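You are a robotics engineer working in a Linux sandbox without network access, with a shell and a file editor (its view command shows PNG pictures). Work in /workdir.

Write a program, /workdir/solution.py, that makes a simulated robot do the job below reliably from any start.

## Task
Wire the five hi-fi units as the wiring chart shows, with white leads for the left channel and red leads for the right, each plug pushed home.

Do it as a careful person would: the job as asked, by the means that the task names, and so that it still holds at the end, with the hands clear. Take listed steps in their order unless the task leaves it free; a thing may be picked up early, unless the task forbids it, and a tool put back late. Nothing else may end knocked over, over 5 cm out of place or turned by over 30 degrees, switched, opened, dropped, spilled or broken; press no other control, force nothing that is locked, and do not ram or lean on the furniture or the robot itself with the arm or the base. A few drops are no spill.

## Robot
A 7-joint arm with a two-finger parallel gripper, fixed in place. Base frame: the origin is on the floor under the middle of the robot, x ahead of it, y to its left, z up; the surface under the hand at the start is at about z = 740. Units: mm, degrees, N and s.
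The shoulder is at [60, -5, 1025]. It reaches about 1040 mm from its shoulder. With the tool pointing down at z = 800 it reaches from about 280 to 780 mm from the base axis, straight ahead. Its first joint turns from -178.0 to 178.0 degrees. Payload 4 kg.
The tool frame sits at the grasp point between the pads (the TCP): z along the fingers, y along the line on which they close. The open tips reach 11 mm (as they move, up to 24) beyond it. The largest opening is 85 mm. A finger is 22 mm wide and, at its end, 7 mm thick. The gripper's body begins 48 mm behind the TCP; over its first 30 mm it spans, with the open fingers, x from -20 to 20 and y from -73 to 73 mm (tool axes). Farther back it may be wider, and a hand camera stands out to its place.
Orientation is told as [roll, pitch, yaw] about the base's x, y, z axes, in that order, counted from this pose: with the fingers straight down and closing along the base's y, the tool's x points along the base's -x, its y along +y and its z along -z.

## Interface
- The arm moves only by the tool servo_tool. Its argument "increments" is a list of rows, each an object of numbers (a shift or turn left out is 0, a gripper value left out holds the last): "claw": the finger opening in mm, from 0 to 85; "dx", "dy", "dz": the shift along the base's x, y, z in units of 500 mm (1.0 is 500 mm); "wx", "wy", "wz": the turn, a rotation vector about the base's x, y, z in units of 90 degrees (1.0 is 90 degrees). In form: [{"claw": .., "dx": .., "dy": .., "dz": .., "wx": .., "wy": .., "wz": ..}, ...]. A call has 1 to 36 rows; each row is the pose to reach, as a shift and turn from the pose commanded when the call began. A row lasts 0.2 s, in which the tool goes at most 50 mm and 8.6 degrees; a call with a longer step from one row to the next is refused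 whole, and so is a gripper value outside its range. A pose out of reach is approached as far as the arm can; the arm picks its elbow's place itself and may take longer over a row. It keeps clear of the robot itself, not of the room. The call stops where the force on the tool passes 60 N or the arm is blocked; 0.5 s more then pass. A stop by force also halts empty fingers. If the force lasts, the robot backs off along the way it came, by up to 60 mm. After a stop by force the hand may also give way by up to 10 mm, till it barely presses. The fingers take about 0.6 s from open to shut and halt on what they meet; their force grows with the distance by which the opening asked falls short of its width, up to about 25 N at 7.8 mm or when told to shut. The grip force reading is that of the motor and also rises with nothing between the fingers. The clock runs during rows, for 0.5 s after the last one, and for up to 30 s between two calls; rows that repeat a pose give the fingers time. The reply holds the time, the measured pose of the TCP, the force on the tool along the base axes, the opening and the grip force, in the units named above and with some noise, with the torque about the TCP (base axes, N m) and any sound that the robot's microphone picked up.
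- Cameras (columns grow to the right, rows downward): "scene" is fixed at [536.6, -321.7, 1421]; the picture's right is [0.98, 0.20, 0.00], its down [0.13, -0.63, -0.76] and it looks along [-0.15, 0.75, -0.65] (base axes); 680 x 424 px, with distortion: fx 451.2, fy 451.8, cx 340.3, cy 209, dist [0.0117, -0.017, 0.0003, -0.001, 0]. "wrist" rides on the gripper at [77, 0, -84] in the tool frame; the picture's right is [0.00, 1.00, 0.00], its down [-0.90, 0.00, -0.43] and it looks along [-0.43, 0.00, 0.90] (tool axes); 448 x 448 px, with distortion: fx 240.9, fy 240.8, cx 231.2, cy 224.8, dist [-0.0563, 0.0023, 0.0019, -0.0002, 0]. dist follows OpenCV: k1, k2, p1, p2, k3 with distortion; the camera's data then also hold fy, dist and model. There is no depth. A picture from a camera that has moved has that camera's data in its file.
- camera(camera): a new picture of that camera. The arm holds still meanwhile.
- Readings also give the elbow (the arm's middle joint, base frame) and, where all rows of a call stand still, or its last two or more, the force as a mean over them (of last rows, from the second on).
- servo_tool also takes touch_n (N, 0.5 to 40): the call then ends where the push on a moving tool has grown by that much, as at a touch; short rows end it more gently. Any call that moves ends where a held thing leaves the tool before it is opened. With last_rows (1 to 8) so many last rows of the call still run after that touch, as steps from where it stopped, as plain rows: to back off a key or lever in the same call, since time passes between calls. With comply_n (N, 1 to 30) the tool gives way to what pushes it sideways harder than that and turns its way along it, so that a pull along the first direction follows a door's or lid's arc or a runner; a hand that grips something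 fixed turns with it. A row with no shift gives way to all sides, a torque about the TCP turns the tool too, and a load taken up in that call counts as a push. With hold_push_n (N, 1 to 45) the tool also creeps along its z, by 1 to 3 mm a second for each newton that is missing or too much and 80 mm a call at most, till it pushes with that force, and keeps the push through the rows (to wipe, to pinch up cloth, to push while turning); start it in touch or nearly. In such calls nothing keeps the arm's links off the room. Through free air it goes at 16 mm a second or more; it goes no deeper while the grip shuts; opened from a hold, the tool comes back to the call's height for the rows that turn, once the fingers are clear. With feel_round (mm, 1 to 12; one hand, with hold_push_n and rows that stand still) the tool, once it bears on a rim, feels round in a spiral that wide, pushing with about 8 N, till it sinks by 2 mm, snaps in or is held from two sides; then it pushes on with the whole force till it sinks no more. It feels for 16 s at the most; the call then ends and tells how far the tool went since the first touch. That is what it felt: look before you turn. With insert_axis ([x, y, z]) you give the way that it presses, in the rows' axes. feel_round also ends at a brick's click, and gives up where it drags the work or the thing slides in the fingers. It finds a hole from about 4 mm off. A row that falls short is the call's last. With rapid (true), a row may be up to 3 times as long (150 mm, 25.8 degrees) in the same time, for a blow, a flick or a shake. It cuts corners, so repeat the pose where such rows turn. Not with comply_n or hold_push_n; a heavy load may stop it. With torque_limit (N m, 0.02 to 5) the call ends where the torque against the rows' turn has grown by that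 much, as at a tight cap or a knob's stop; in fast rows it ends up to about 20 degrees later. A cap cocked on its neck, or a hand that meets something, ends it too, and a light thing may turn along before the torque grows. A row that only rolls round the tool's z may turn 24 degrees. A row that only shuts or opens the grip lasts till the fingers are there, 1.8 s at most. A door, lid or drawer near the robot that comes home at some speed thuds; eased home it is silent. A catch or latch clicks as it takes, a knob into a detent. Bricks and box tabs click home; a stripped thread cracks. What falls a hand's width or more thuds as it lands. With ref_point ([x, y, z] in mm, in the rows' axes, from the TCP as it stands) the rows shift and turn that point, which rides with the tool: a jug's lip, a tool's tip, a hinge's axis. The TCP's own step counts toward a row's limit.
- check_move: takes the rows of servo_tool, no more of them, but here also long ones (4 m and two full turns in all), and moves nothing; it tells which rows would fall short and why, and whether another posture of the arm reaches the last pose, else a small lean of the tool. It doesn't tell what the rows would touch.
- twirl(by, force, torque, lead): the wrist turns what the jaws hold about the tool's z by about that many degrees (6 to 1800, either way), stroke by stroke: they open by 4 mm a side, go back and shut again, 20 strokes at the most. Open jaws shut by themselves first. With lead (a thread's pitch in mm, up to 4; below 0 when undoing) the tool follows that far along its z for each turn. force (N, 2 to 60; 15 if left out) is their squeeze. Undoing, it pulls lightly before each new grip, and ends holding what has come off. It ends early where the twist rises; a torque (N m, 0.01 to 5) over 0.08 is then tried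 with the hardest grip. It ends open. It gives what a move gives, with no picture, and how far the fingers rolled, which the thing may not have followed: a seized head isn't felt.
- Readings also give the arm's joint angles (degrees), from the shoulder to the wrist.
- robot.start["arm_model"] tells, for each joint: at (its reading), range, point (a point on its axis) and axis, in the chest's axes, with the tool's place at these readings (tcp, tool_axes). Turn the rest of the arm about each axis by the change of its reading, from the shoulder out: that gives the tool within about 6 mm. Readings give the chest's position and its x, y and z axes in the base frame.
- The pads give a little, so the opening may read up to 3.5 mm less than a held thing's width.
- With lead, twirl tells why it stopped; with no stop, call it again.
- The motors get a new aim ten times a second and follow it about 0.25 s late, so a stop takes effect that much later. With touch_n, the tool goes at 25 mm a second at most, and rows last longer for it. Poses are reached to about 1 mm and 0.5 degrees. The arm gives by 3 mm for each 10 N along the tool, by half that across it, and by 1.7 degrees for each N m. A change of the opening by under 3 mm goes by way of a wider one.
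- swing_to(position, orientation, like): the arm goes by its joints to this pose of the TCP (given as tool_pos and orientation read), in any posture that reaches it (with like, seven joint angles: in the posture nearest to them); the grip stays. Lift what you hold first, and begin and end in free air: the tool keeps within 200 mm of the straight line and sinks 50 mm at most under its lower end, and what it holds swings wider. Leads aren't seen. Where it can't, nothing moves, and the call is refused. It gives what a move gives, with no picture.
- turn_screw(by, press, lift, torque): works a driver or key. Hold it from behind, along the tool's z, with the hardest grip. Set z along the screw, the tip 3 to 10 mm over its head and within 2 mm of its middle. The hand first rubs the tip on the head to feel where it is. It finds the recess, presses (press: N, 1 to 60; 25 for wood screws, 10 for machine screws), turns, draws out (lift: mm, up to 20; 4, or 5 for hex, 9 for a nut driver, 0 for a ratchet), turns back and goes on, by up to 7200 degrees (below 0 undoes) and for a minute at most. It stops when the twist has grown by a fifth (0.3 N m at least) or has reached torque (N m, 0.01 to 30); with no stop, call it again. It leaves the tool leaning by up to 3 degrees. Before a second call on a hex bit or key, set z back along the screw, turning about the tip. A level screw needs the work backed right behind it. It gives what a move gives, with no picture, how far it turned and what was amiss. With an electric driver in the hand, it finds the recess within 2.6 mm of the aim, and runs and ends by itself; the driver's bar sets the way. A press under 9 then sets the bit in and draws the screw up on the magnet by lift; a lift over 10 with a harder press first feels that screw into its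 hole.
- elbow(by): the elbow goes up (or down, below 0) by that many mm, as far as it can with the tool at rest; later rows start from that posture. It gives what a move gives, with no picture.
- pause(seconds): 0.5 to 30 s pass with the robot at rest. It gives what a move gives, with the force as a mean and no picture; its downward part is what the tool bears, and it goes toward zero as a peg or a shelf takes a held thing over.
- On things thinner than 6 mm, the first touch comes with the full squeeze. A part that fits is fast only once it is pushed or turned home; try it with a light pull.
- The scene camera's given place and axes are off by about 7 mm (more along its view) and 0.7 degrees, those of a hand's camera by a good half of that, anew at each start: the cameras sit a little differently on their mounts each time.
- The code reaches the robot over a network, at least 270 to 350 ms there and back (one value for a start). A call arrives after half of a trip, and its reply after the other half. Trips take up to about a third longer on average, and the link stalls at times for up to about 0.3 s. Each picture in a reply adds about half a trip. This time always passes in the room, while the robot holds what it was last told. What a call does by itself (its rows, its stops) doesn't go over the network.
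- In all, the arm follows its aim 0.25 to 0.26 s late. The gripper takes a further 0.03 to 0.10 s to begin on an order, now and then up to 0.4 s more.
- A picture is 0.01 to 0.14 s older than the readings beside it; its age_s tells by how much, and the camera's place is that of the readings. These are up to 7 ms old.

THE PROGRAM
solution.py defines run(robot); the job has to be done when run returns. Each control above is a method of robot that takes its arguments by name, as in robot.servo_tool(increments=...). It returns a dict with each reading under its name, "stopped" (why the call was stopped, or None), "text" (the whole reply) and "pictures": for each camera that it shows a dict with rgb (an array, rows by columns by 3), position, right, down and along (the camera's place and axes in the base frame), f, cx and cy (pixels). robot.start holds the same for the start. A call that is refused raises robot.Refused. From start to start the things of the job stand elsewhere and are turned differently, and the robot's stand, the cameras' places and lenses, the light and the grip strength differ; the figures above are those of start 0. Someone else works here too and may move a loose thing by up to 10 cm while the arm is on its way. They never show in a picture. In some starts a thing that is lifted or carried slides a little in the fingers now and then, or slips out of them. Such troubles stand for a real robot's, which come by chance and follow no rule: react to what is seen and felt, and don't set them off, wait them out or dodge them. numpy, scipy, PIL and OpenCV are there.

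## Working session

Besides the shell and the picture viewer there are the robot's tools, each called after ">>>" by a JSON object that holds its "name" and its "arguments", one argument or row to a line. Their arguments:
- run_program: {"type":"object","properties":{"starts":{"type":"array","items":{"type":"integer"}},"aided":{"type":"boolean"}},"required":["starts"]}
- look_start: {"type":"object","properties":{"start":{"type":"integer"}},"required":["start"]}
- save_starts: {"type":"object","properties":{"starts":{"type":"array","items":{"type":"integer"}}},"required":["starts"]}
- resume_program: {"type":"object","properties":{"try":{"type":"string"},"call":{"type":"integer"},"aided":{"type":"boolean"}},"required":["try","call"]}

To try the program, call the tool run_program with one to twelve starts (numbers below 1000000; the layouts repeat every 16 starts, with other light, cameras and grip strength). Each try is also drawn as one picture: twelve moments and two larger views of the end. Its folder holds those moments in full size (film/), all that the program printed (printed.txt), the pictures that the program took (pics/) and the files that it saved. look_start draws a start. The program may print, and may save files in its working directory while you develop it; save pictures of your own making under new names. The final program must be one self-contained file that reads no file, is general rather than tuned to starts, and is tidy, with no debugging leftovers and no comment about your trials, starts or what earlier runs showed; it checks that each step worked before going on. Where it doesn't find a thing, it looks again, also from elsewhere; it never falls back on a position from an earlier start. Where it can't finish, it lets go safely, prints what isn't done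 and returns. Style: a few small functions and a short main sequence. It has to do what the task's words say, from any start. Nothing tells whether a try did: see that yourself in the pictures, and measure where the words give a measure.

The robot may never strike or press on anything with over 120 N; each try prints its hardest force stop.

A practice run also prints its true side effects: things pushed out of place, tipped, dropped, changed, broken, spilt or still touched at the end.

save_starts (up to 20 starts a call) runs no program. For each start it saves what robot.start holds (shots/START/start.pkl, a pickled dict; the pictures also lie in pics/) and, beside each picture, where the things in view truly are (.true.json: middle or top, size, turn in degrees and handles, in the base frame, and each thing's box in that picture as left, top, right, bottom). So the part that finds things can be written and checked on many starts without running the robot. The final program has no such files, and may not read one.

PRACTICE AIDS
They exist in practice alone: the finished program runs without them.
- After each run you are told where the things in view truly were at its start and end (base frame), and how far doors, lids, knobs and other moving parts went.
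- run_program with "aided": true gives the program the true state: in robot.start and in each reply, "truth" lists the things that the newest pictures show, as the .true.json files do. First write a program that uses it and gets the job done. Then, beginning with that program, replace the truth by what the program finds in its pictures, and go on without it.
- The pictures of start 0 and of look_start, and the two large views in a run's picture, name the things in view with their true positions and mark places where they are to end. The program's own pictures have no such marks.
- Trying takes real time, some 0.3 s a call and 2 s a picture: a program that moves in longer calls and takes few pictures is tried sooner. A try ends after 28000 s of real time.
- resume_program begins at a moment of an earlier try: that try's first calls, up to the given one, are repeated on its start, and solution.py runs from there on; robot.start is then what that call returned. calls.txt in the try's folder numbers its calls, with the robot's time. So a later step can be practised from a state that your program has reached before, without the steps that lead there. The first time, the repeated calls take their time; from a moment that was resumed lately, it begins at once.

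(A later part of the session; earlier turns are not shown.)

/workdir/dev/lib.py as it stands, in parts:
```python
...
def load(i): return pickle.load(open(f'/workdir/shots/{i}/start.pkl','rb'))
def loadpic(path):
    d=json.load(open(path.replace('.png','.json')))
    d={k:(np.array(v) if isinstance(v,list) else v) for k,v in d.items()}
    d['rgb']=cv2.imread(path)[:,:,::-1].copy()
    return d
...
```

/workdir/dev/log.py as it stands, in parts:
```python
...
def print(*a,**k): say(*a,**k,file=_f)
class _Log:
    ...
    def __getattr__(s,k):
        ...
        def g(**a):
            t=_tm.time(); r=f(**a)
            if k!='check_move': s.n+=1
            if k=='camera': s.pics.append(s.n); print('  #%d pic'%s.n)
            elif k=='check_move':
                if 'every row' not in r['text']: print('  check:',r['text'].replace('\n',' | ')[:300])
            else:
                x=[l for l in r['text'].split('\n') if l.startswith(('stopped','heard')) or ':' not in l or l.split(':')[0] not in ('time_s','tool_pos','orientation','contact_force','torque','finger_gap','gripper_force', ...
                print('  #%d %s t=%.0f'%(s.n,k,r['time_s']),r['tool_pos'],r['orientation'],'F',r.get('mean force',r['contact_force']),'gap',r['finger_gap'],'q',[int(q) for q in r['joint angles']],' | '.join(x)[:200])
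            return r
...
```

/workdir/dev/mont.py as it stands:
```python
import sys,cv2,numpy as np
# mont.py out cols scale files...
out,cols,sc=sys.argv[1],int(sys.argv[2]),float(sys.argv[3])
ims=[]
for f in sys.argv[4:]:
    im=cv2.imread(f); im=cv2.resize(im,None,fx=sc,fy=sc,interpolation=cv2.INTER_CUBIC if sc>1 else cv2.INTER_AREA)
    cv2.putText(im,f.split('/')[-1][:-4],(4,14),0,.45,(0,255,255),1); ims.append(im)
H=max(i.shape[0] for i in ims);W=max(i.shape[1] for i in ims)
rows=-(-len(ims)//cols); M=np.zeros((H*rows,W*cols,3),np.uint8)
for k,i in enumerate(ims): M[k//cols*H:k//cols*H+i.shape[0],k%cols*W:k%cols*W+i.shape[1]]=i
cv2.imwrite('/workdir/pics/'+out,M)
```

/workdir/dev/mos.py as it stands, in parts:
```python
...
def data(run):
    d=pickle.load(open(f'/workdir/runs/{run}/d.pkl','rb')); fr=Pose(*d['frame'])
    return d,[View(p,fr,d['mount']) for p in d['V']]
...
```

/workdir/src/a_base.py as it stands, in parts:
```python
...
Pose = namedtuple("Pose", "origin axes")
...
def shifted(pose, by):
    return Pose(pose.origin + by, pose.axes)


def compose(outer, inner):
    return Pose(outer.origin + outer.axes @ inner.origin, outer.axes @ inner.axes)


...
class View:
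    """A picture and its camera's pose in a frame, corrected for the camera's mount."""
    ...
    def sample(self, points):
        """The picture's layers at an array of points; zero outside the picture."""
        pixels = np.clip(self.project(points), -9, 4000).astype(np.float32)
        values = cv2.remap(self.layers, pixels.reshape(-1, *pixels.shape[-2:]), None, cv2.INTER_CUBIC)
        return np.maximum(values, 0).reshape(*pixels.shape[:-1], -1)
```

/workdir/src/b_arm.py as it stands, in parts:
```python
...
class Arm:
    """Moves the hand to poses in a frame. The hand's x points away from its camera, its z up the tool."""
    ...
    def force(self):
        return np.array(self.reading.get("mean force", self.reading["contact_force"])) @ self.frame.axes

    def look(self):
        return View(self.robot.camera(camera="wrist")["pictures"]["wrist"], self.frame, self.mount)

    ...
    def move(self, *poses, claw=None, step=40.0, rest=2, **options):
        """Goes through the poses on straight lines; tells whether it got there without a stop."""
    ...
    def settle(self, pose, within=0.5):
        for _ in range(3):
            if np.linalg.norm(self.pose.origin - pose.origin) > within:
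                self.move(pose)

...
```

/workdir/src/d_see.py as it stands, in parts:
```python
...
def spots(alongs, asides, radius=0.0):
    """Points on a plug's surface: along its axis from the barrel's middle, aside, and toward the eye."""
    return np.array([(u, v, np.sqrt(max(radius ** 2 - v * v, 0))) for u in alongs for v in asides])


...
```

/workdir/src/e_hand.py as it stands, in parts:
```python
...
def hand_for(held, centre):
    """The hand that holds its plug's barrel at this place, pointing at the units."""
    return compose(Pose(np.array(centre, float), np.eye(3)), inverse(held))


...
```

View /workdir/pics/m.png

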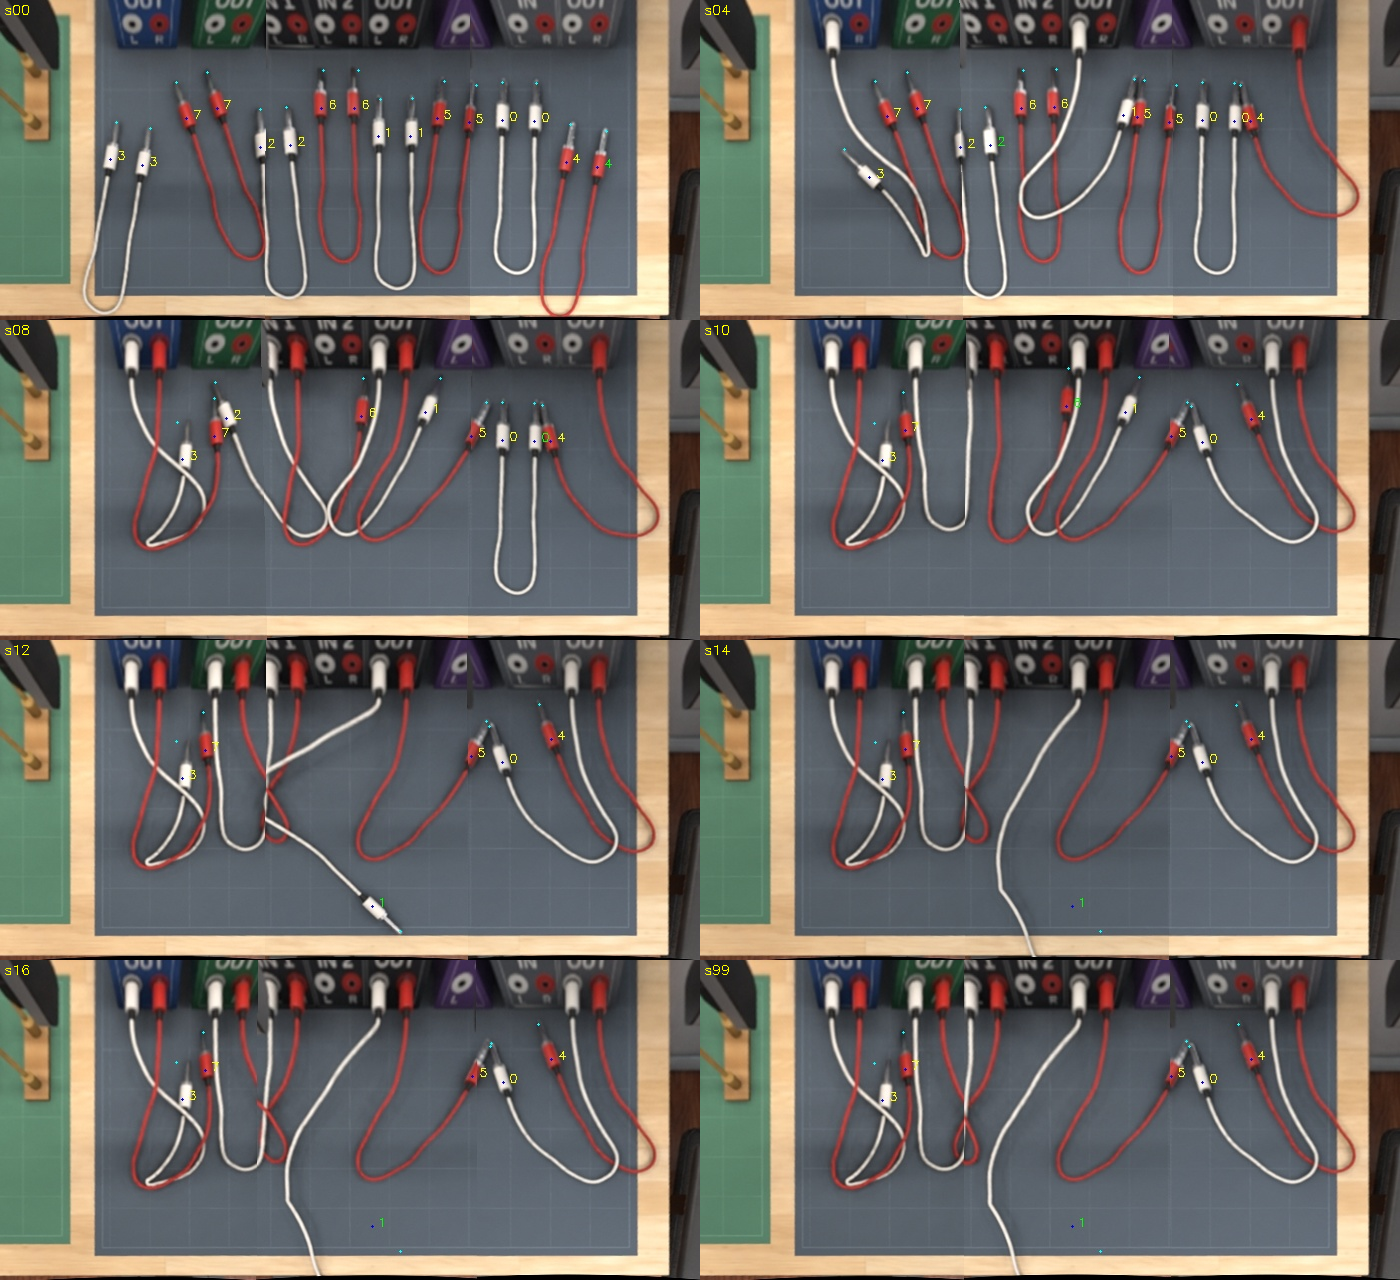

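```bash
cd /workdir && grep -c swing runs/010_start2/log.txt runs/010_start7/log.txt; awk '/^MOVE 3 /,/^MOVE 4 /' runs/010_start2/log.txt | cut -c1-200; grep -v '^  #' runs/010_start7/log.txt | cut -c1-110 | awk '/^MOVE 7/,/^MOVE 19/'; python3 dev/mont.py m.png 2 1 runs/010_start7/s{08,09,10,12,14,16}.jpg
```

```text
runs/010_start2/log.txt:1
runs/010_start7/log.txt:3
MOVE 3 white [-110.  -13.] -3 0.81 ('selector', 'OUT', 'white') -12
  #99 servo_tool t=230 [544.8, -220.4, 873.2] [-0.1, -3.6, -3.1] F [0.31, 0.31, -0.17] gap 21.6 q [-54, 49, -55, 85, -136, -63, -11] 
  #100 pic
   landing [ 0.  0.  0. 23.] pin 0.0
  #101 servo_tool t=234 [468.1, -214.8, 865.1] [0.2, -10.3, -1.8] F [0.8, 0.6, -1.0] gap 22.9 q [-68, 42, -58, 107, -133, -46, -13] 
  #102 servo_tool t=236 [473.3, -215.1, 804.3] [-0.1, -10.0, -2.1] F [0.02, 0.05, -0.35] gap 22.9 q [-63, 46, -50, 109, -126, -38, -19] 
  #103 servo_tool t=237 [473.5, -215.8, 805.9] [-0.1, -10.0, -2.1] F [-0.37, -0.17, 0.04] gap 22.9 q [-63, 46, -50, 109, -126, -38, -19] 
  #104 servo_tool t=240 [474.6, -215.4, 774.7] [-0.1, -10.0, -2.1] F [0.2, 0.1, -0.1] gap 22.9 q [-60, 49, -46, 110, -122, -34, -23] 
  #105 servo_tool t=242 [477.4, -215.0, 765.3] [-0.1, -9.9, -1.7] F [-0.6, -0.4, 1.1] gap 22.9 q [-59, 50, -45, 110, -121, -33, -23] stopped in row 9: the force on the tool changed by as much as was a
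   touch -0.1 [-0.6 -0.4  1.1]
  #106 servo_tool t=244 [475.6, -216.8, 766.6] [0.3, -10.2, -2.2] F [0.21, 0.38, 0.27] gap 22.9 q [-60, 50, -45, 110, -121, -33, -23] 
  #107 servo_tool t=246 [475.6, -216.8, 766.5] [0.3, -10.2, -2.2] F [0.04, 0.3, 0.07] gap 14.0 q [-60, 50, -45, 110, -121, -33, -23] 
  #108 servo_tool t=247 [476.1, -215.6, 768.6] [0.3, -10.2, -2.2] F [-0.9, -0.3, -0.7] gap 14.0 q [-60, 50, -45, 110, -121, -33, -23] 
  #109 servo_tool t=249 [533.1, -215.8, 795.5] [0.4, -10.2, 0.1] F [-0.07, -0.09, -0.34] gap 14.0 q [-57, 52, -49, 99, -127, -43, -15] 
  #110 servo_tool t=251 [533.2, -215.3, 794.2] [0.4, -10.2, 0.1] F [-0.23, -0.15, -0.42] gap 14.0 q [-57, 52, -49, 99, -127, -42, -15] 
  #111 servo_tool t=252 [532.3, -214.6, 794.3] [-0.1, -10.0, 0.1] F [0.35, -0.23, -0.03] gap 14.0 q [-56, 52, -49, 99, -127, -42, -16] 
  #112 servo_tool t=254 [532.9, -214.6, 794.4] [0.4, -10.2, 0.1] F [-0.11, 0.17, -0.04] gap 14.0 q [-57, 52, -49, 99, -127, -42, -16] 
  #113 pic
  #114 servo_tool t=256 [554.1, -215.1, 793.6] [0.5, -9.9, 0.1] F [-2.2, 1.3, -0.6] gap 14.0 q [-54, 54, -49, 95, -128, -45, -14] 
  #115 servo_tool t=260 [568.8, -214.8, 793.2] [0.0, -9.9, 0.0] F [-1.6, 1.1, -0.3] gap 14.0 q [-53, 55, -49, 92, -128, -46, -14] heard: snap | stopped in row 14: the force on the tool changed by as m
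   pushed [-17.2  -0.   -1.5] [-1.6  1.1 -0.3]
  #116 pic
  #117 servo_tool t=262 [567.1, -215.3, 794.3] [0.2, -10.6, -0.3] F [0.0, -0.11, -0.18] gap 23.5 q [-53, 54, -49, 93, -128, -45, -15] 
  #118 servo_tool t=264 [559.2, -214.5, 839.9] [0.1, -10.6, -0.3] F [-0.5, -1.0, 0.2] gap 23.5 q [-56, 50, -53, 93, -132, -49, -12] 
  #119 pic
  #120 servo_tool t=268 [431.1, -462.0, 941.6] [0.0, 0.1, 0.1] F [-0.49, -0.11, 0.39] gap 85.3 q [-72, 53, -55, 60, -138, -84, 27] 
  #121 pic
  #122 servo_tool t=271 [430.1, -203.8, 939.6] [0.1, -0.1, 0.0] F [0.1, 0.27, -0.39] gap 85.3 q [-68, 35, -62, 99, -145, -66, -3] 
  #123 pic
  #124 servo_tool t=275 [427.1, 58.2, 940.4] [0.1, -0.1, 0.0] F [0.05, 0.57, -0.06] gap 85.3 q [-35, 28, -62, 108, -151, -61, -38] 
  #125 pic
   moved white [-110.  -54.] [-84. -70.] 0.85
MOVE 4 white [-121.   97.] 8 0.79 ('selector', 'IN 1', 'white') 108
MOVE 7 red [ -69. -108.] -3 0.78 ('selector', 'OUT', 'red') -44
   landing [  0.15 -18.     0.    23.  ] pin 0.074
   touch 0.1 [ 0.3 -0.6  0.3]
   pushed [-17.7   0.5  -1.4] [-1.2  2.7 -1. ]
   moved red [ -69. -148.] [ -80. -144.] 0.79
MOVE 8 white [-54. 171.] 12 0.78 ('streamer', 'OUT', 'white') 197
   landing [  0.59 -39.    -4.    23.  ] pin 0.083
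   touch -0.0 [0.8 0.2 0.7]
   pushed [-10.1   0.   -3.2] [-9.8 -0.1 -1.2]
   moved red [-117.    3.] [-100.  -29.] 0.75
   moved red [-85. 187.] [-68. 204.] 0.76
MOVE 9 red [-100.  -29.] -45 0.75 ('streamer', 'OUT', 'red') 167
   landing [  0.44 -22.    -1.    15.  ] pin 0.086
   touch 0.4 [-0.3 -0.5  0.4]
   pushed [-45.8  -0.1  -1.7] [-0.3  0.4  0.5]
TROUBLE the plug did not go in
   moved red [-100.  -29.] [-137.  172.] 0.86
MOVE 10 red [-137.  172.] 34 0.86 ('streamer', 'OUT', 'red') 167
   landing [ 0.13  1.   -2.   23.  ] pin 0.102
   touch 0.4 [-0.5 -0.4  0.7]
   pushed [-17.6   0.6  -0.5] [-1.5  1.4 -1. ]
MOVE 11 red [-68. 202.] -6 0.77 ('selector', 'IN 2', 'red') 15
   landing [  0.18 -27.     5.    23.  ] pin 0.399
   touch 0.2 [-0.1  0.4  0.1]
   pushed [-17.7   0.5  -0.8] [-1.3  2.2 -3.4]
   moved white [-44. 330.] [-35. 333.] 0.78
MOVE 12 white [-35. 333.] 6 0.78 ('selector', 'IN 2', 'white') 45
   landing [-0.  0.  0. 23.] pin 0.0
   touch -0.1 [ 0.1 -0.3 -0.5]
   pushed [-16.5   0.7  -1. ] [-0.8  1.5 -3.5]
MOVE 13 red [-172. -245.] 72 0.89 ('booster', 'IN', 'red') -136
   landing [  0.13 -17.     0.    23.  ] pin 0.058
   touch -0.0 [-0.6 -0.6  1. ]
   pushed [-17.4   0.5  -1.3] [-2.   0.6 -1.2]
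   moved white [ -76. -177.] [ -50. -175.] 0.81
MOVE 14 white [ -50. -175.] 21 0.81 ('booster', 'IN', 'white') -106
   landing [  0.15 -13.     0.    23.  ] pin 0.043
   touch 0.2 [-0.4  0.   1. ]
   pushed [-17.4   0.5  -1.1] [-1.2  0.5 -0.1]
MOVE 15 white [-67. -81.] -42 0.83 ('equaliser', 'IN', 'white') -197
   landing [ 0.  0.  0. 23.] pin 0.216
   touch 0.1 [ 0.4 -0.   1.7]
   pushed [-15.9   0.3  -0.9] [-0.5  0.7  0.5]
   moved red [ -75. -145.] [-95.  59.] 0.46
MOVE 16 red [-95.  59.] -76 0.46 ('equaliser', 'IN', 'red') -227
   tow (np.float32(0.17165084), 37, np.float64(40.9996952897678)) [-91. 210. 743.] [-221.  210.  743.]
   touch 8.0 [1.  0.4 2.7]
TROUBLE the fingers came down on something
MOVE 17 red [-95.  59.] -76 0.48 ('equaliser', 'IN', 'red') -227
   tow (np.float32(0.12682925), 32, np.float64(53.00091487408747)) [-111.  193.  743.] [-241.  193.  743.]
   touch 4.4 [0.7 0.7 2.1]
TROUBLE the fingers came down on something
MOVE 18 red [-95.  59.] -77 0.45 ('equaliser', 'IN', 'red') -227
   tow (np.float32(0.13437876), 22, np.float64(51.99969528976766)) [-118.  184.  743.] [-248.  184.  743.]
   touch 3.9 [0.7 0.3 1. ]
TROUBLE the fingers came down on something
MOVE 19 red [-95.  59.] -75 0.45 ('equaliser', 'IN', 'red') -227
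```

View /workdir/pics/m.png

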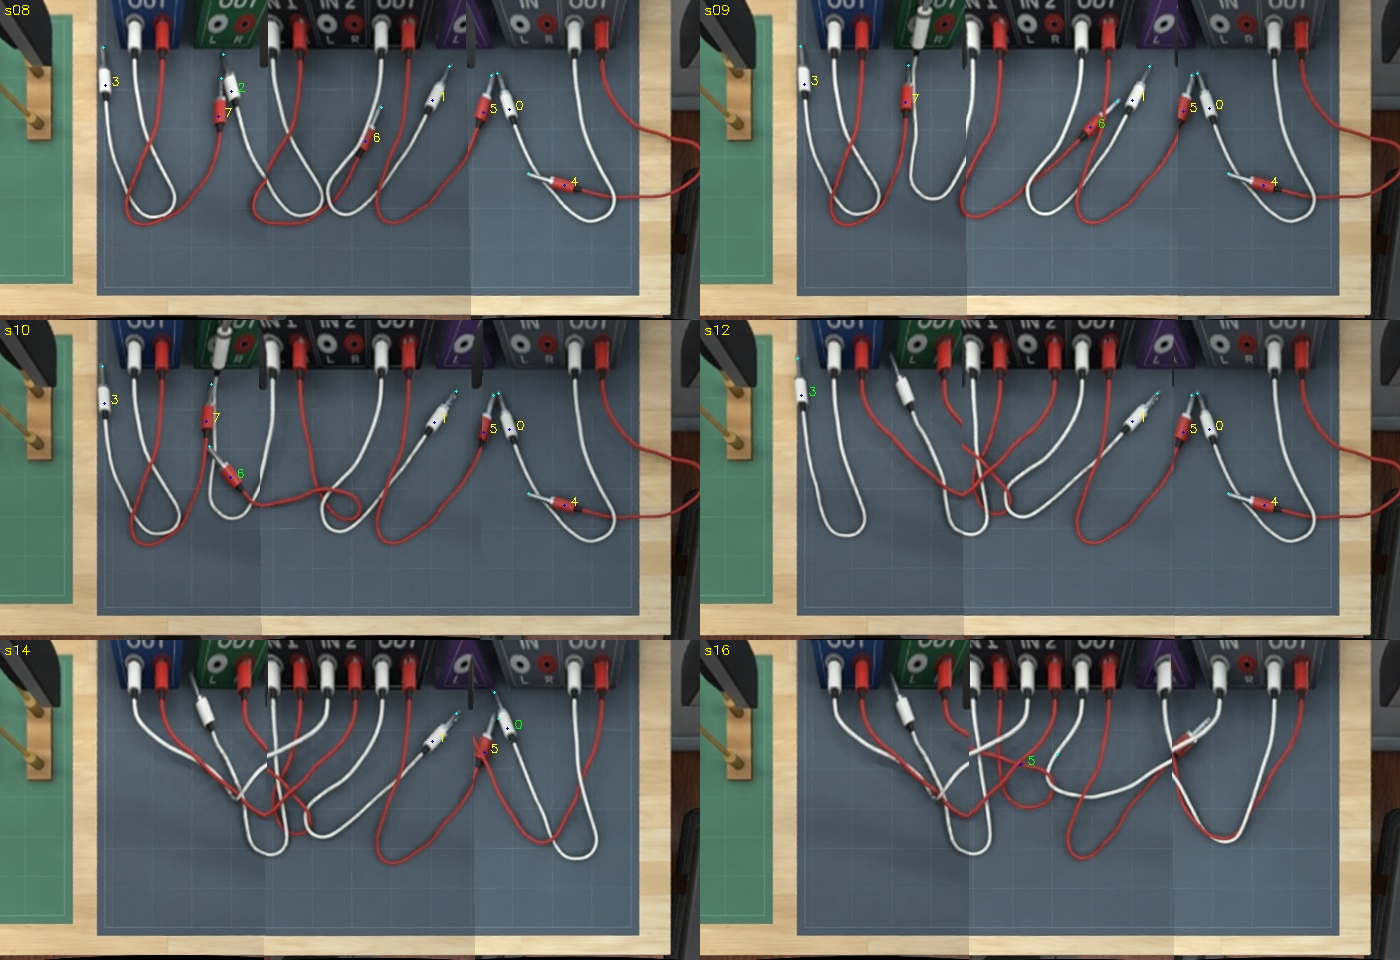

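```bash
cd /workdir && cat > dev/hand.py <<'E'
import sys,pickle,cv2,numpy as np
# hand.py run att...   (crops of in-hand pictures)
run=sys.argv[1]; D=pickle.load(open(f'/workdir/runs/{run}/d.pkl','rb')); atts=list(map(int,sys.argv[2:]))
ims=[]
for h in D['hand']:
    if h['att'] in atts or not atts:
        im=cv2.imread(f'/workdir/runs/{run}/pics/%03d_wrist.png'%h['n'])
        if im is None: print('no pic',h['n']); continue
        im=cv2.resize(im[200:370,195:270],None,fx=2,fy=2,interpolation=cv2.INTER_CUBIC); im=(255*(im/255.)**.7).astype(np.uint8)
        cv2.putText(im,'%d #%d g%.1f'%(h['att'],h['n'],h['gap']),(2,12),0,.4,(0,255,255),1); ims.append(im)
ims=ims[:36]; C=min(9,len(ims)); ims+=[0*ims[0]]*(-len(ims)%C)
cv2.imwrite('/workdir/pics/m.png',np.vstack([np.hstack(ims[i:i+C]) for i in range(0,len(ims),C)]))
E
ls runs/010_start7/pics | wc -l; ls runs/010_start7/pics | tail -3; python3 dev/hand.py 010_start7 6 7 8 9 10 15; awk '/^MOVE 8 /,/^MOVE 10 /' runs/010_start7/log.txt | grep -v pic | cut -c1-110,140-230 | sed 's/servo_tool//'
```

```text
264
658_wrist.png
662_wrist.json
662_wrist.png
no pic 205
no pic 208
no pic 211
no pic 233
no pic 236
no pic 239
no pic 261
no pic 264
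no pic 267
no pic 288
no pic 315
no pic 318
no pic 321
no pic 460
no pic 463
no pic 466
MOVE 8 white [-54. 171.] 12 0.78 ('streamer', 'OUT', 'white') 197
  #246  t=498 [550.3, -23.7, 871.3] [-0.4, -4.0, 12.1] F [0.62, -0.47, -0.13] gap 21.6 q [-34, 44, -
   landing [  0.59 -39.    -4.    23.  ] pin 0.083
  #248  t=502 [449.4, -39.1, 867.4] [-0.2, -9.9, 16.9] F [0.3, -0.5, -0.4] gap 22.7 q [-50, 33, -59,
  #249  t=504 [449.2, -45.6, 804.4] [0.2, -10.1, 17.3] F [0.12, -0.2, -0.2] gap 22.7 q [-43, 39, -46
  #250  t=506 [448.0, -44.5, 805.4] [0.2, -10.1, 16.8] F [0.36, 0.09, 0.0] gap 22.7 q [-43, 38, -46,
  #251  t=508 [443.5, -45.0, 774.3] [0.0, -9.7, 16.9] F [-0.1, 0.1, -1.0] gap 22.7 q [-38, 40, -38, 
  #252  t=510 [443.3, -46.9, 765.4] [0.0, -9.7, 16.9] F [0.8, 0.2, 0.7] gap 22.7 q [-36, 41, -36, 12 row 8: the force on the tool changed by as much as was asked; the commanded pose now lies 
   touch -0.0 [0.8 0.2 0.7]
  #253  t=512 [442.9, -40.8, 766.7] [-0.1, -10.4, 17.4] F [0.14, 0.11, 0.01] gap 18.7 q [-35, 40, -3
  #254  t=515 [478.7, -31.4, 765.7] [0.0, -10.4, 16.9] F [-0.06, 0.11, 0.55] gap 18.7 q [-34, 44, -3
  #255  t=517 [477.6, -31.3, 766.1] [0.4, -9.9, 17.0] F [-2.05, 0.31, 1.43] gap 14.1 q [-35, 44, -39
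  #256  t=518 [436.0, -44.3, 768.7] [0.3, -10.1, 16.8] F [-0.1, 0.2, 0.0] gap 14.0 q [-36, 40, -36, 
  #257  t=521 [479.2, -4.1, 791.4] [0.2, -10.0, 0.2] F [-2.41, 0.04, 0.33] gap 14.0 q [-26, 38, -35,
  #258  t=523 [479.1, -3.8, 793.6] [0.1, -9.7, 0.3] F [-3.04, -0.2, -1.05] gap 14.0 q [-26, 38, -36,
  #259  t=524 [479.1, -4.0, 794.5] [0.5, -9.8, -0.2] F [-4.17, 0.25, -0.98] gap 14.0 q [-27, 38, -36
  #260  t=526 [479.3, -4.2, 794.3] [0.5, -9.7, -0.1] F [-5.3, 1.17, -1.32] gap 14.0 q [-27, 38, -36,
  #262  t=529 [505.2, -4.5, 795.8] [0.6, -10.2, 0.1] F [-1.2, -0.5, 0.9] gap 13.5 q [-27, 40, -37, 1
  #263  t=532 [522.9, -4.1, 790.7] [0.1, -9.6, -0.2] F [-9.75, -0.06, -1.24] gap 13.5 q [-26, 43, -3
   pushed [-10.1   0.   -3.2] [-9.8 -0.1 -1.2]
  #265  t=535 [525.4, -5.0, 791.7] [0.1, -9.3, -0.1] F [-4.17, -0.75, -0.95] gap 23.5 q [-26, 43, -3
  #266  t=536 [520.7, -5.0, 839.9] [0.2, -9.8, -0.2] F [0.2, -0.1, -0.6] gap 23.5 q [-30, 38, -44, 1
  #268  t=540 [380.1, 61.2, 937.6] [0.0, 0.0, -0.1] F [-0.76, 0.37, 0.46] gap 85.0 q [-37, 20, -61, 
  #270  t=544 [381.3, -203.3, 939.1] [0.0, 0.0, -0.1] F [0.12, -0.4, -0.24] gap 85.0 q [-74, 29, -60
  #272  t=547 [382.1, -462.2, 942.9] [0.1, 0.0, 0.4] F [0.09, -0.64, 0.03] gap 85.0 q [-79, 49, -53,
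   moved red [-117.    3.] [-100.  -29.] 0.75
   moved red [-85. 187.] [-68. 204.] 0.76
MOVE 9 red [-100.  -29.] -45 0.75 ('streamer', 'OUT', 'red') 167
  #274  t=553 [486.4, -272.5, 870.6] [-0.2, -4.2, -45.1] F [0.2, 0.22, -0.31] gap 21.6 q [-56, 40, -
   landing [  0.44 -22.    -1.    15.  ] pin 0.086
  #276  t=556 [418.6, -211.8, 865.5] [0.2, -10.2, -45.3] F [-0.7, -0.4, 0.2] gap 14.8 q [-56, 28, -3
  #277  t=558 [420.8, -212.3, 804.6] [-0.1, -9.8, -44.7] F [0.11, -0.13, -0.19] gap 14.8 q [-49, 34,
  #278  t=560 [420.4, -210.8, 806.4] [-0.1, -9.8, -45.1] F [-0.1, -0.04, 0.07] gap 14.4 q [-49, 34, 
  #279  t=561 [421.5, -211.4, 805.2] [0.0, -10.3, -45.1] F [0.29, -0.1, -0.16] gap 14.9 q [-48, 34, 
  #280  t=564 [420.3, -212.1, 773.9] [-0.1, -9.8, -44.7] F [0.3, 0.0, -0.3] gap 14.9 q [-45, 38, -23
  #281  t=566 [421.0, -212.4, 765.8] [-0.1, -9.8, -44.7] F [-0.3, -0.5, 0.4] gap 14.9 q [-44, 39, -2ed in row 8: the force on the tool changed by as much as was asked; the commanded pose now 
   touch 0.4 [-0.3 -0.5  0.4]
  #282  t=568 [420.5, -210.9, 767.1] [0.5, -10.2, -45.3] F [-0.2, 0.18, 0.23] gap 18.3 q [-44, 38, -
  #283  t=570 [435.5, -225.5, 766.1] [-0.1, -9.9, -45.1] F [-0.23, 0.19, 0.11] gap 18.3 q [-45, 40, 
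  #284  t=572 [435.6, -225.5, 766.3] [-0.1, -9.9, -45.1] F [0.13, 0.1, 0.01] gap 14.0 q [-45, 40, -2
  #285  t=574 [403.3, -192.2, 768.2] [-0.2, -10.0, -45.1] F [-0.8, -1.2, -0.2] gap 14.0 q [-40, 36, 
  #286  t=577 [482.9, -35.3, 795.5] [0.0, -10.0, 0.1] F [0.16, 0.12, -0.84] gap 14.0 q [-33, 39, -39
  #287  t=579 [481.3, -33.9, 793.5] [0.0, -10.0, 0.1] F [0.1, -0.09, -0.07] gap 14.0 q [-32, 39, -39
  #289  t=581 [488.8, -34.0, 792.0] [-0.5, -9.3, 0.4] F [-0.3, 0.4, 0.5] gap 14.0 q [-32, 40, -39, 1n row 5: the force on the tool changed by as much as was asked; the commanded pose now lies
   pushed [-45.8  -0.1  -1.7] [-0.3  0.4  0.5]
TROUBLE the plug did not go in
  #290  t=584 [390.3, -32.9, 791.8] [-0.1, -9.6, -0.2] F [-0.22, 0.23, 0.08] gap 14.0 q [-29, 31, -3
  #291  t=586 [390.1, -33.3, 766.1] [-0.1, -9.6, -0.2] F [0.0, 0.0, -0.1] gap 14.0 q [-20, 34, -18,  row 7: the force on the tool changed by as much as was asked; the commanded pose now lies 
  #292  t=588 [389.9, -33.3, 766.1] [-0.1, -9.6, -0.2] F [0.1, 0.25, -0.12] gap 23.6 q [-20, 34, -18
  #293  t=591 [390.6, -33.2, 869.7] [-0.1, -9.6, -0.2] F [0.28, -0.26, 0.16] gap 23.6 q [-51, 24, -5
  #294  t=593 [378.8, 58.4, 941.9] [0.1, 0.0, -0.2] F [-0.09, 0.43, 0.71] gap 85.2 q [-41, 22, -66, 
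  #296  t=597 [381.9, -202.4, 935.5] [0.0, 0.1, 0.3] F [-0.23, -0.34, 0.05] gap 85.2 q [-77, 32, -66
  #298  t=601 [378.6, -459.3, 943.9] [-0.1, 0.3, -0.1] F [0.25, -0.55, 0.39] gap 85.2 q [-81, 50, -5
   moved red [-100.  -29.] [-137.  172.] 0.86
MOVE 10 red [-137.  172.] 34 0.86 ('streamer', 'OUT', 'red') 167[ WARN:0@0.027] global loadsave.cpp:275 findDecoder imread_('/workdir/runs/010_start7/pics/205_wrist.png'): can't open/read file: check file path/integrity
[ WARN:0@0.027] global loadsave.cpp:275 findDecoder imread_('/workdir/runs/010_start7/pics/208_wrist.png'): can't open/read file: check file path/integrity
[ WARN:0@0.027] global loadsave.cpp:275 findDecoder imread_('/workdir/runs/010_start7/pics/211_wrist.png'): can't open/read file: check file path/integrity
[ WARN:0@0.027] global loadsave.cpp:275 findDecoder imread_('/workdir/runs/010_start7/pics/233_wrist.png'): can't open/read file: check file path/integrity
[ WARN:0@0.027] global loadsave.cpp:275 findDecoder imread_('/workdir/runs/010_start7/pics/236_wrist.png'): can't open/read file: check file path/integrity
[ WARN:0@0.027] global loadsave.cpp:275 findDecoder imread_('/workdir/runs/010_start7/pics/239_wrist.png'): can't open/read file: check file path/integrity
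[ WARN:0@0.027] global loadsave.cpp:275 findDecoder imread_('/workdir/runs/010_start7/pics/261_wrist.png'): can't open/read file: check file path/integrity
[ WARN:0@0.027] global loadsave.cpp:275 findDecoder imread_('/workdir/runs/010_start7/pics/264_wrist.png'): can't open/read file: check file path/integrity
[ WARN:0@0.027] global loadsave.cpp:275 findDecoder imread_('/workdir/runs/010_start7/pics/267_wrist.png'): can't open/read file: check file path/integrity
[ WARN:0@0.027] global loadsave.cpp:275 findDecoder imread_('/workdir/runs/010_start7/pics/288_wrist.png'): can't open/read file: check file path/integrity
[ WARN:0@0.027] global loadsave.cpp:275 findDecoder imread_('/workdir/runs/010_start7/pics/315_wrist.png'): can't open/read file: check file path/integrity
[ WARN:0@0.027] global loadsave.cpp:275 findDecoder imread_('/workdir/runs/010_start7/pics/318_wrist.png'): can't open/read file: check file path/integrity
[ WARN:0@0.027] global loadsave.cpp:275 findDecoder imread_('/workdir/runs/010_start7/pics/321_wrist.png'): can't open/read file: check file path/integrity
[ WARN:0@0.027] global loadsave.cpp:275 findDecoder imread_('/workdir/runs/010_start7/pics/460_wrist.png'): can't open/read file: check file path/integrity
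[ WARN:0@0.027] global loadsave.cpp:275 findDecoder imread_('/workdir/runs/010_start7/pics/463_wrist.png'): can't open/read file: check file path/integrity
[ WARN:0@0.027] global loadsave.cpp:275 findDecoder imread_('/workdir/runs/010_start7/pics/466_wrist.png'): can't open/read file: check file path/integrity
Traceback (most recent call last):
  File "/workdir/dev/hand.py", line 11, in <module>
    ims=ims[:36]; C=min(9,len(ims)); ims+=[0*ims[0]]*(-len(ims)%C)
                                             ~~~^^^
IndexError: list index out of range
```

View /workdir/pics/m.png

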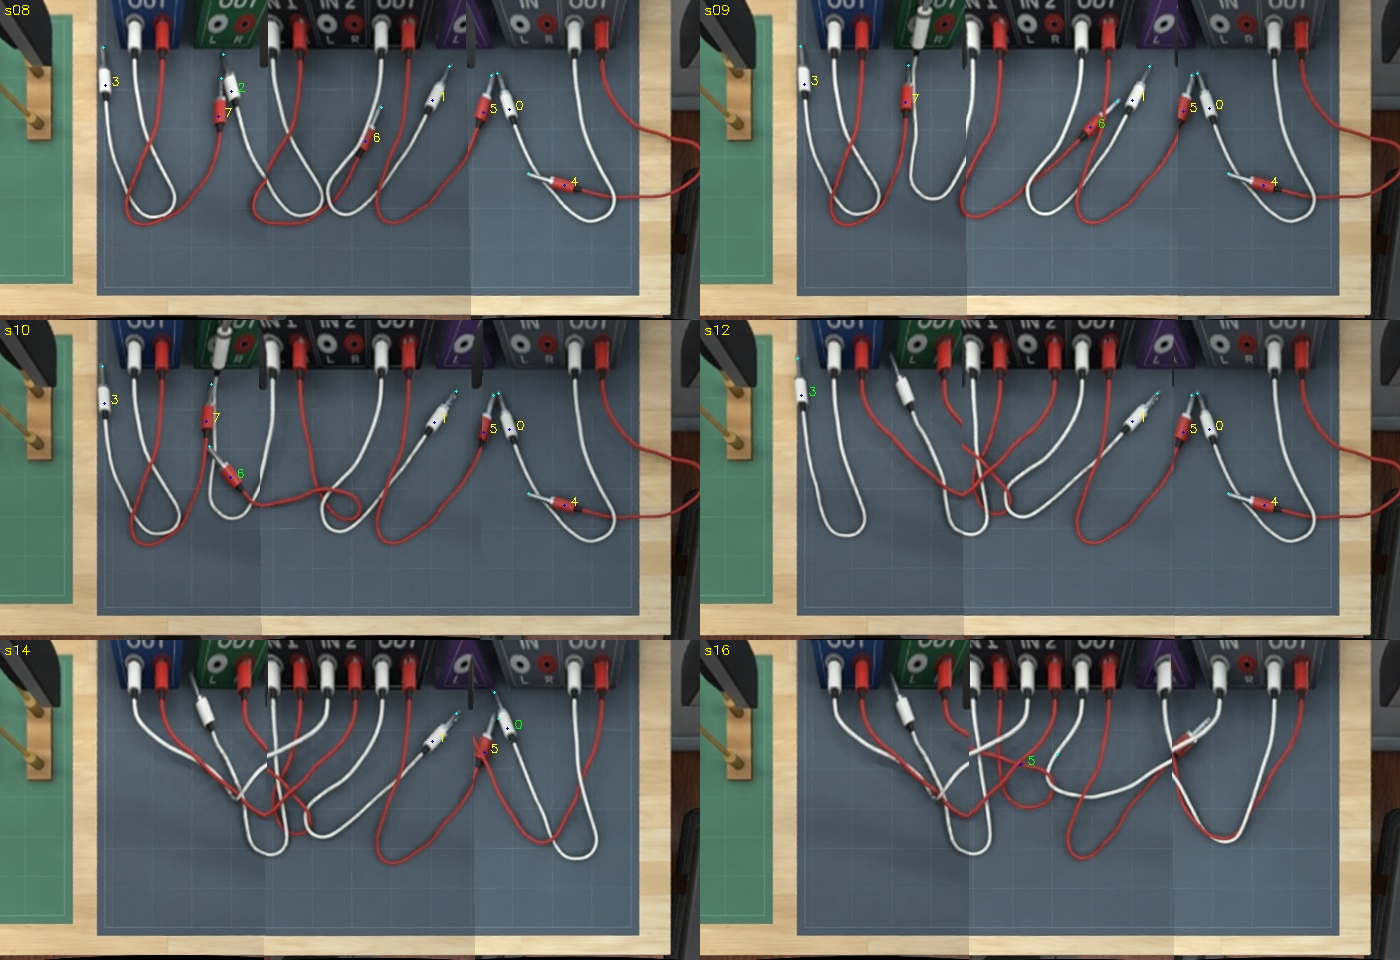

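```bash
cd /workdir && sed -i "s/if k!='check_move': s.n+=1/s.n+=1/" dev/log.py && python3 - <<'E'
s=open('dev/hand.py').read()
s=s.replace("ims=[]\n","ims=[]\nimport re,glob\nN=[int(x) for x in re.findall(r'#(\\d+) pic',open(f'/workdir/runs/{run}/log.txt').read())]; F=dict(zip(N,sorted(glob.glob(f'/workdir/runs/{run}/pics/*wrist.png'))[1:]))\n")
s=s.replace("cv2.imread(f'/workdir/runs/{run}/pics/%03d_wrist.png'%h['n'])","cv2.imread(F[h['n']])")
open('dev/hand.py','w').write(s)
E
python3 dev/hand.py 010_start7 6 7 8 9 10 15
```

```text
(no output)
```

View /workdir/pics/m.png

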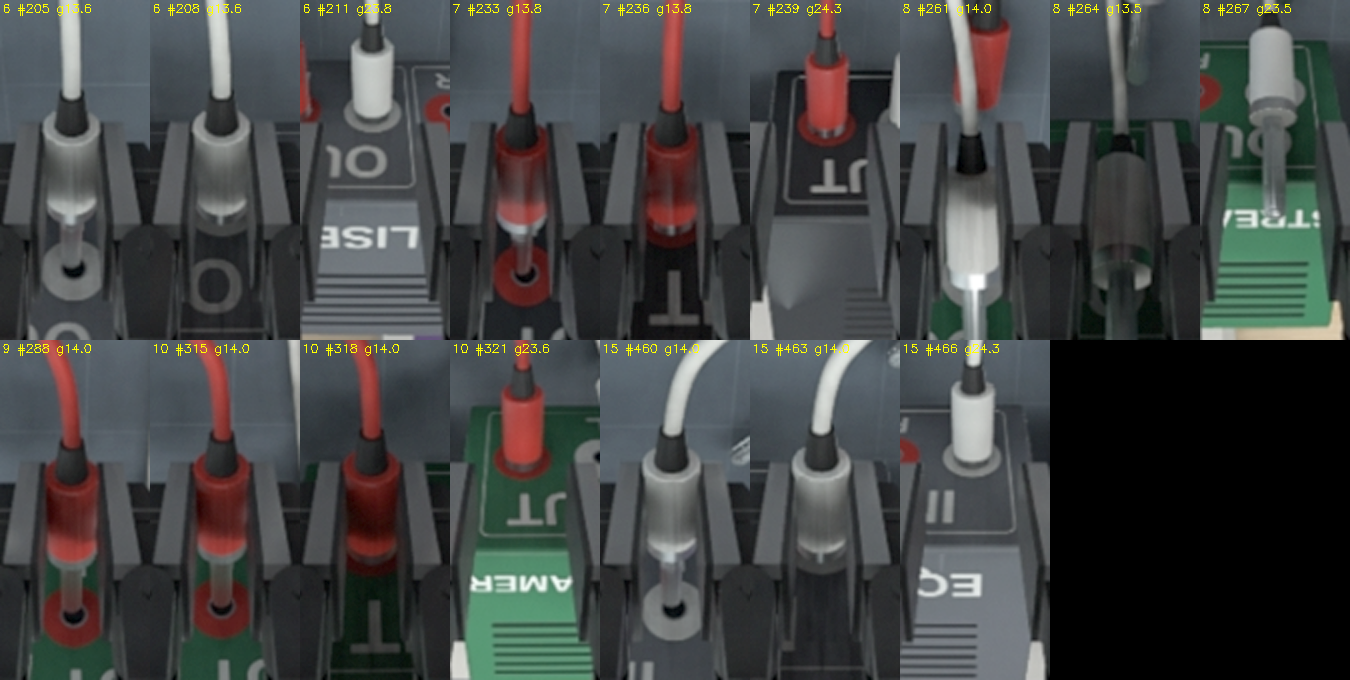

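```bash
cd /workdir && cat > dev/hd.py <<'E'
import sys,pickle,re,glob; sys.path.insert(0,'/workdir/dev')
import lib
exec(open('/workdir/src/a_base.py').read()+open('/workdir/src/d_see.py').read()+open('/workdir/src/e_hand.py').read())
def hands(run):
    D=pickle.load(open(f'/workdir/runs/{run}/d.pkl','rb'))
    N=[int(x) for x in re.findall(r'#(\d+) pic',open(f'/workdir/runs/{run}/log.txt').read())]; F=dict(zip(N,sorted(glob.glob(f'/workdir/runs/{run}/pics/*wrist.png'))[1:]))
    for h in D['hand']:
        h['view']=View(lib.loadpic(F[h['n']]),Pose(*D['frame']),D['mount']); h['pose']=Pose(*h['pose']); h['held']=Pose(*h['held']); h['socket']=D['sockets'].get(h['end'])
    return D['hand']
E
cat > dev/t_edges.py <<'E'
import sys; sys.path.insert(0,'/workdir/dev')
from hd import *
for run in sys.argv[1:]:
    H=hands(run); seen=set()
    for k,h in enumerate(H):
        if h['att'] in seen: continue
        seen.add(h['att']); P=compose(h['pose'],h['held']); v=h['view']; out=[]
        for u,r,sg,asides in ((-23,2.8,-1,(-1,0,1)),(-13,4.6,1,(-2,-1,0,1,2)),(13,7,-1,(-4.5,-3,3,4.5))):
            us=u+np.arange(-7,7,.1)
            rgb=v.sample(P.origin+spots(us,asides,r).reshape(len(us),-1,3)@P.axes.T).mean(1)
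            lev=rgb[:,0]-(rgb[:,1] if h['colour']=='red' else 0)
            g=sg*ndimage.gaussian_filter1d(lev,5,order=1)*10
            out.append('%6.1f(%3d)'%(us[g.argmax()],g.max()))
        nxt=H[k+1] if k+1<len(H) and H[k+1]['att']==h['att'] else None
        print(run[-6:],h['att'],h['colour'][0],*out,'door',(P.origin-h['socket']).round(1),'end',(compose(nxt['pose'],h['held']).origin-h['socket']).round(1) if nxt else '')
E
python3 dev/t_edges.py 010_start2 010_start7
```

```text
start2 0 r  -21.7( 33)  -11.5( 28)   16.2( 20) door [-53.5  -0.4   0.6] end [-17.6  -0.4  -0.8]
start2 1 w  -21.4( 62)  -11.1( 46)   16.7( 42) door [-53.1  -0.5   0.1] end [-17.5  -0.1  -0.9]
start2 3 w  -21.8( 60)  -11.4( 49)   16.4( 38) door [-53.    0.3  -0.3] end [-17.2  -0.   -1.5]
start2 4 w  -21.7( 60)  -11.5( 50)   16.1( 39) door [-52.6  -0.2   0.4] end [-16.9  -0.5  -1.1]
start2 5 r  -20.6( 28)  -10.4( 25)   17.3( 24) door [-53.5  -0.8   0.5] end [-18.1  -0.2  -1.5]
start2 6 r  -21.1( 27)  -10.5( 24)   17.5( 29) door [-53.   -0.4  -0.2] end [-17.8  -0.1  -1.4]
start2 7 r  -21.8( 33)  -11.3( 22)   16.1( 25) door [-52.7  -0.4  -0.5] end [-17.6   0.   -0.7]
start2 8 w  -20.7( 59)  -10.5( 45)   17.3( 33) door [-52.7   0.1   0.2] end [-17.8  -0.3  -0.7]
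start2 9 w  -21.2( 55)  -10.7( 42)   17.1( 46) door [-52.9   0.    0.4] end [-17.5  -0.2  -0.8]
start2 10 r  -21.9( 15)  -10.5(  1)   15.9( 30) door [-53.3   0.3   0.2] end [-17.6  -0.3  -1.1]
start7 0 w  -21.9( 68)  -11.3( 50)   15.9( 17) door [-53.6  -0.6  -0.6] end [-17.2   0.5  -0.6]
start7 1 r  -21.8( 29)  -11.3( 21)   15.6( 20) door [-53.3   0.5   0.2] end [-17.4   0.4  -0.7]
start7 2 w  -23.1( 70)  -12.6( 48)   14.4( 36) door [-53.4   1.    0.1] end [-16.5   0.7  -0.6]
start7 3 r  -23.2( 28)  -12.6( 24)   14.9( 25) door [-53.1   0.7  -0.7] end [-16.5   0.5  -1.4]
start7 4 w  -22.0( 60)  -11.5( 44)   15.9( 39) door [-53.   -1.   -0.3] end [-17.3   0.4  -0.7]
start7 5 r  -22.3( 29)  -11.8( 24)   15.2( 28) door [-53.1  -0.1   0.2] end [-17.3   0.9  -1.1]
start7 6 w  -21.7( 65)  -11.0( 47)   16.3( 31) door [-53.   -0.1  -0.4] end [-17.8   0.1  -0.8]
start7 7 r  -20.3( 22)   -9.7( 14)   17.2( 21) door [-53.   -0.5   0. ] end [-17.7   0.5  -1.4]
start7 8 w  -29.0(  7)   -7.6(  0)   19.9(  0) door [-53.6   0.1   0.4] end [-10.1   0.   -3.2]
start7 9 r  -22.4( 22)  -11.8( 19)   15.3( 27) door [-53.1   0.2  -0.2] end 
start7 10 r  -22.0( 26)  -11.4( 21)   15.5( 26) door [-53.3   0.6   0.6] end [-17.6   0.6  -0.5]
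start7 11 r  -21.9( 26)  -11.4( 21)   15.6( 23) door [-53.7   0.5  -0.4] end [-17.7   0.5  -0.8]
start7 12 w  -22.8( 59)  -11.9( 42)   15.3( 24) door [-52.3  -0.1  -0.2] end [-16.5   0.7  -1. ]
start7 13 r  -21.6( 26)  -10.9( 18)   16.3( 25) door [-52.8  -0.3  -0.4] end [-17.4   0.5  -1.3]
start7 14 w  -21.9( 73)  -11.4( 39)   16.0( 39) door [-52.9  -0.3   0.5] end [-17.4   0.5  -1.1]
start7 15 w  -23.4( 77)  -13.0( 56)   14.3( 31) door [-53.9  -0.2   0.8] end [-15.9   0.3  -0.9]
```

```bash
cd /workdir && python3 - <<'E'
import pickle,glob,numpy as np
D=pickle.load(open('runs/010_start2/d.pkl','rb')); h=D['hand'][0]; print(h['n'],h['end'])
open('dev/run_x.py','w').write(f'''
def run(robot):
    robot=_Log(robot); arm=Arm(robot); A=np.array
    arm.frame=Pose(A({D['frame'][0].tolist()}),A({D['frame'][1].tolist()})); arm.mount=A({D['mount'].tolist()})
    held=Pose(A({h['held'][0].tolist()}),A({h['held'][1].tolist()})); s=A({D['sockets'][h['end']].tolist()})
    arm.reading=robot.pause(seconds=0.5)
    for dy,dz in [(0,0),(0,-1.5),(0,1.5),(0,-2.5),(0,2.5),(0,-3.5),(0,3.5),(0,-4.5),(0,4.5),(1.5,0),(-1.5,0),(2.5,0),(-2.5,0),(3.5,0),(-3.5,0)]:
        door=hand_for(held,s+[-53,dy,dz]); arm.move(door,step=8,rest=3); arm.settle(door)
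        a=compose(arm.pose,held).origin-s
        ok=arm.move(hand_for(held,s+[-35,dy,dz]),step=2,touch_n=6)
        say(dy,dz,ok,a.round(1),(compose(arm.pose,held).origin-s).round(1),arm.force.round(1),arm.reading['torque'])
        arm.move(shifted(arm.pose,[-53-(compose(arm.pose,held).origin-s)[0],0,0]),step=5)
    arm.look()
''')
E
grep -n -m1 -B3 -A2 'pushed' runs/010_start2/log.txt | cut -c1-100; sed -n 50,70p runs/010_start2/calls.txt | cut -c1-100; cat src/a_base.py src/b_arm.py src/c_rack.py src/d_see.py src/e_hand.py dev/log.py dev/run_x.py > solution.py
```

```text
41 ('equaliser', 'OUT', 'red')
46-  #41 pic
47-  #42 servo_tool t=111 [553.9, -487.5, 792.9] [-0.3, -9.3, -0.1] F [-2.7, 1.5, -1.8] gap 13.9 q [
48-  #43 servo_tool t=115 [568.7, -487.9, 793.3] [-0.3, -8.7, -0.1] F [-1.2, 0.4, -1.0] gap 13.9 q [
49:   pushed [-17.6  -0.4  -0.8] [-1.2  0.4 -1. ]
50-  #44 pic
51-  #45 servo_tool t=117 [567.6, -487.4, 794.1] [-0.3, -9.7, -0.1] F [-0.15, 0.15, 0.0] gap 24.4 q 
50 101.2 s servo_tool
51 104.5 s servo_tool
52 105.9 s servo_tool
53 107.4 s servo_tool
54 108.8 s servo_tool
55 109.2 s camera
56 111.3 s servo_tool
57 115.2 s servo_tool
58 115.5 s camera
59 117.3 s servo_tool
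60 118.7 s servo_tool
61 119.0 s camera
62 119.5 s check_move
63 122.0 s servo_tool
64 122.3 s camera
65 122.8 s check_move
66 125.8 s servo_tool
67 126.1 s camera
68 126.6 s check_move
69 129.4 s servo_tool
70 129.8 s camera
```

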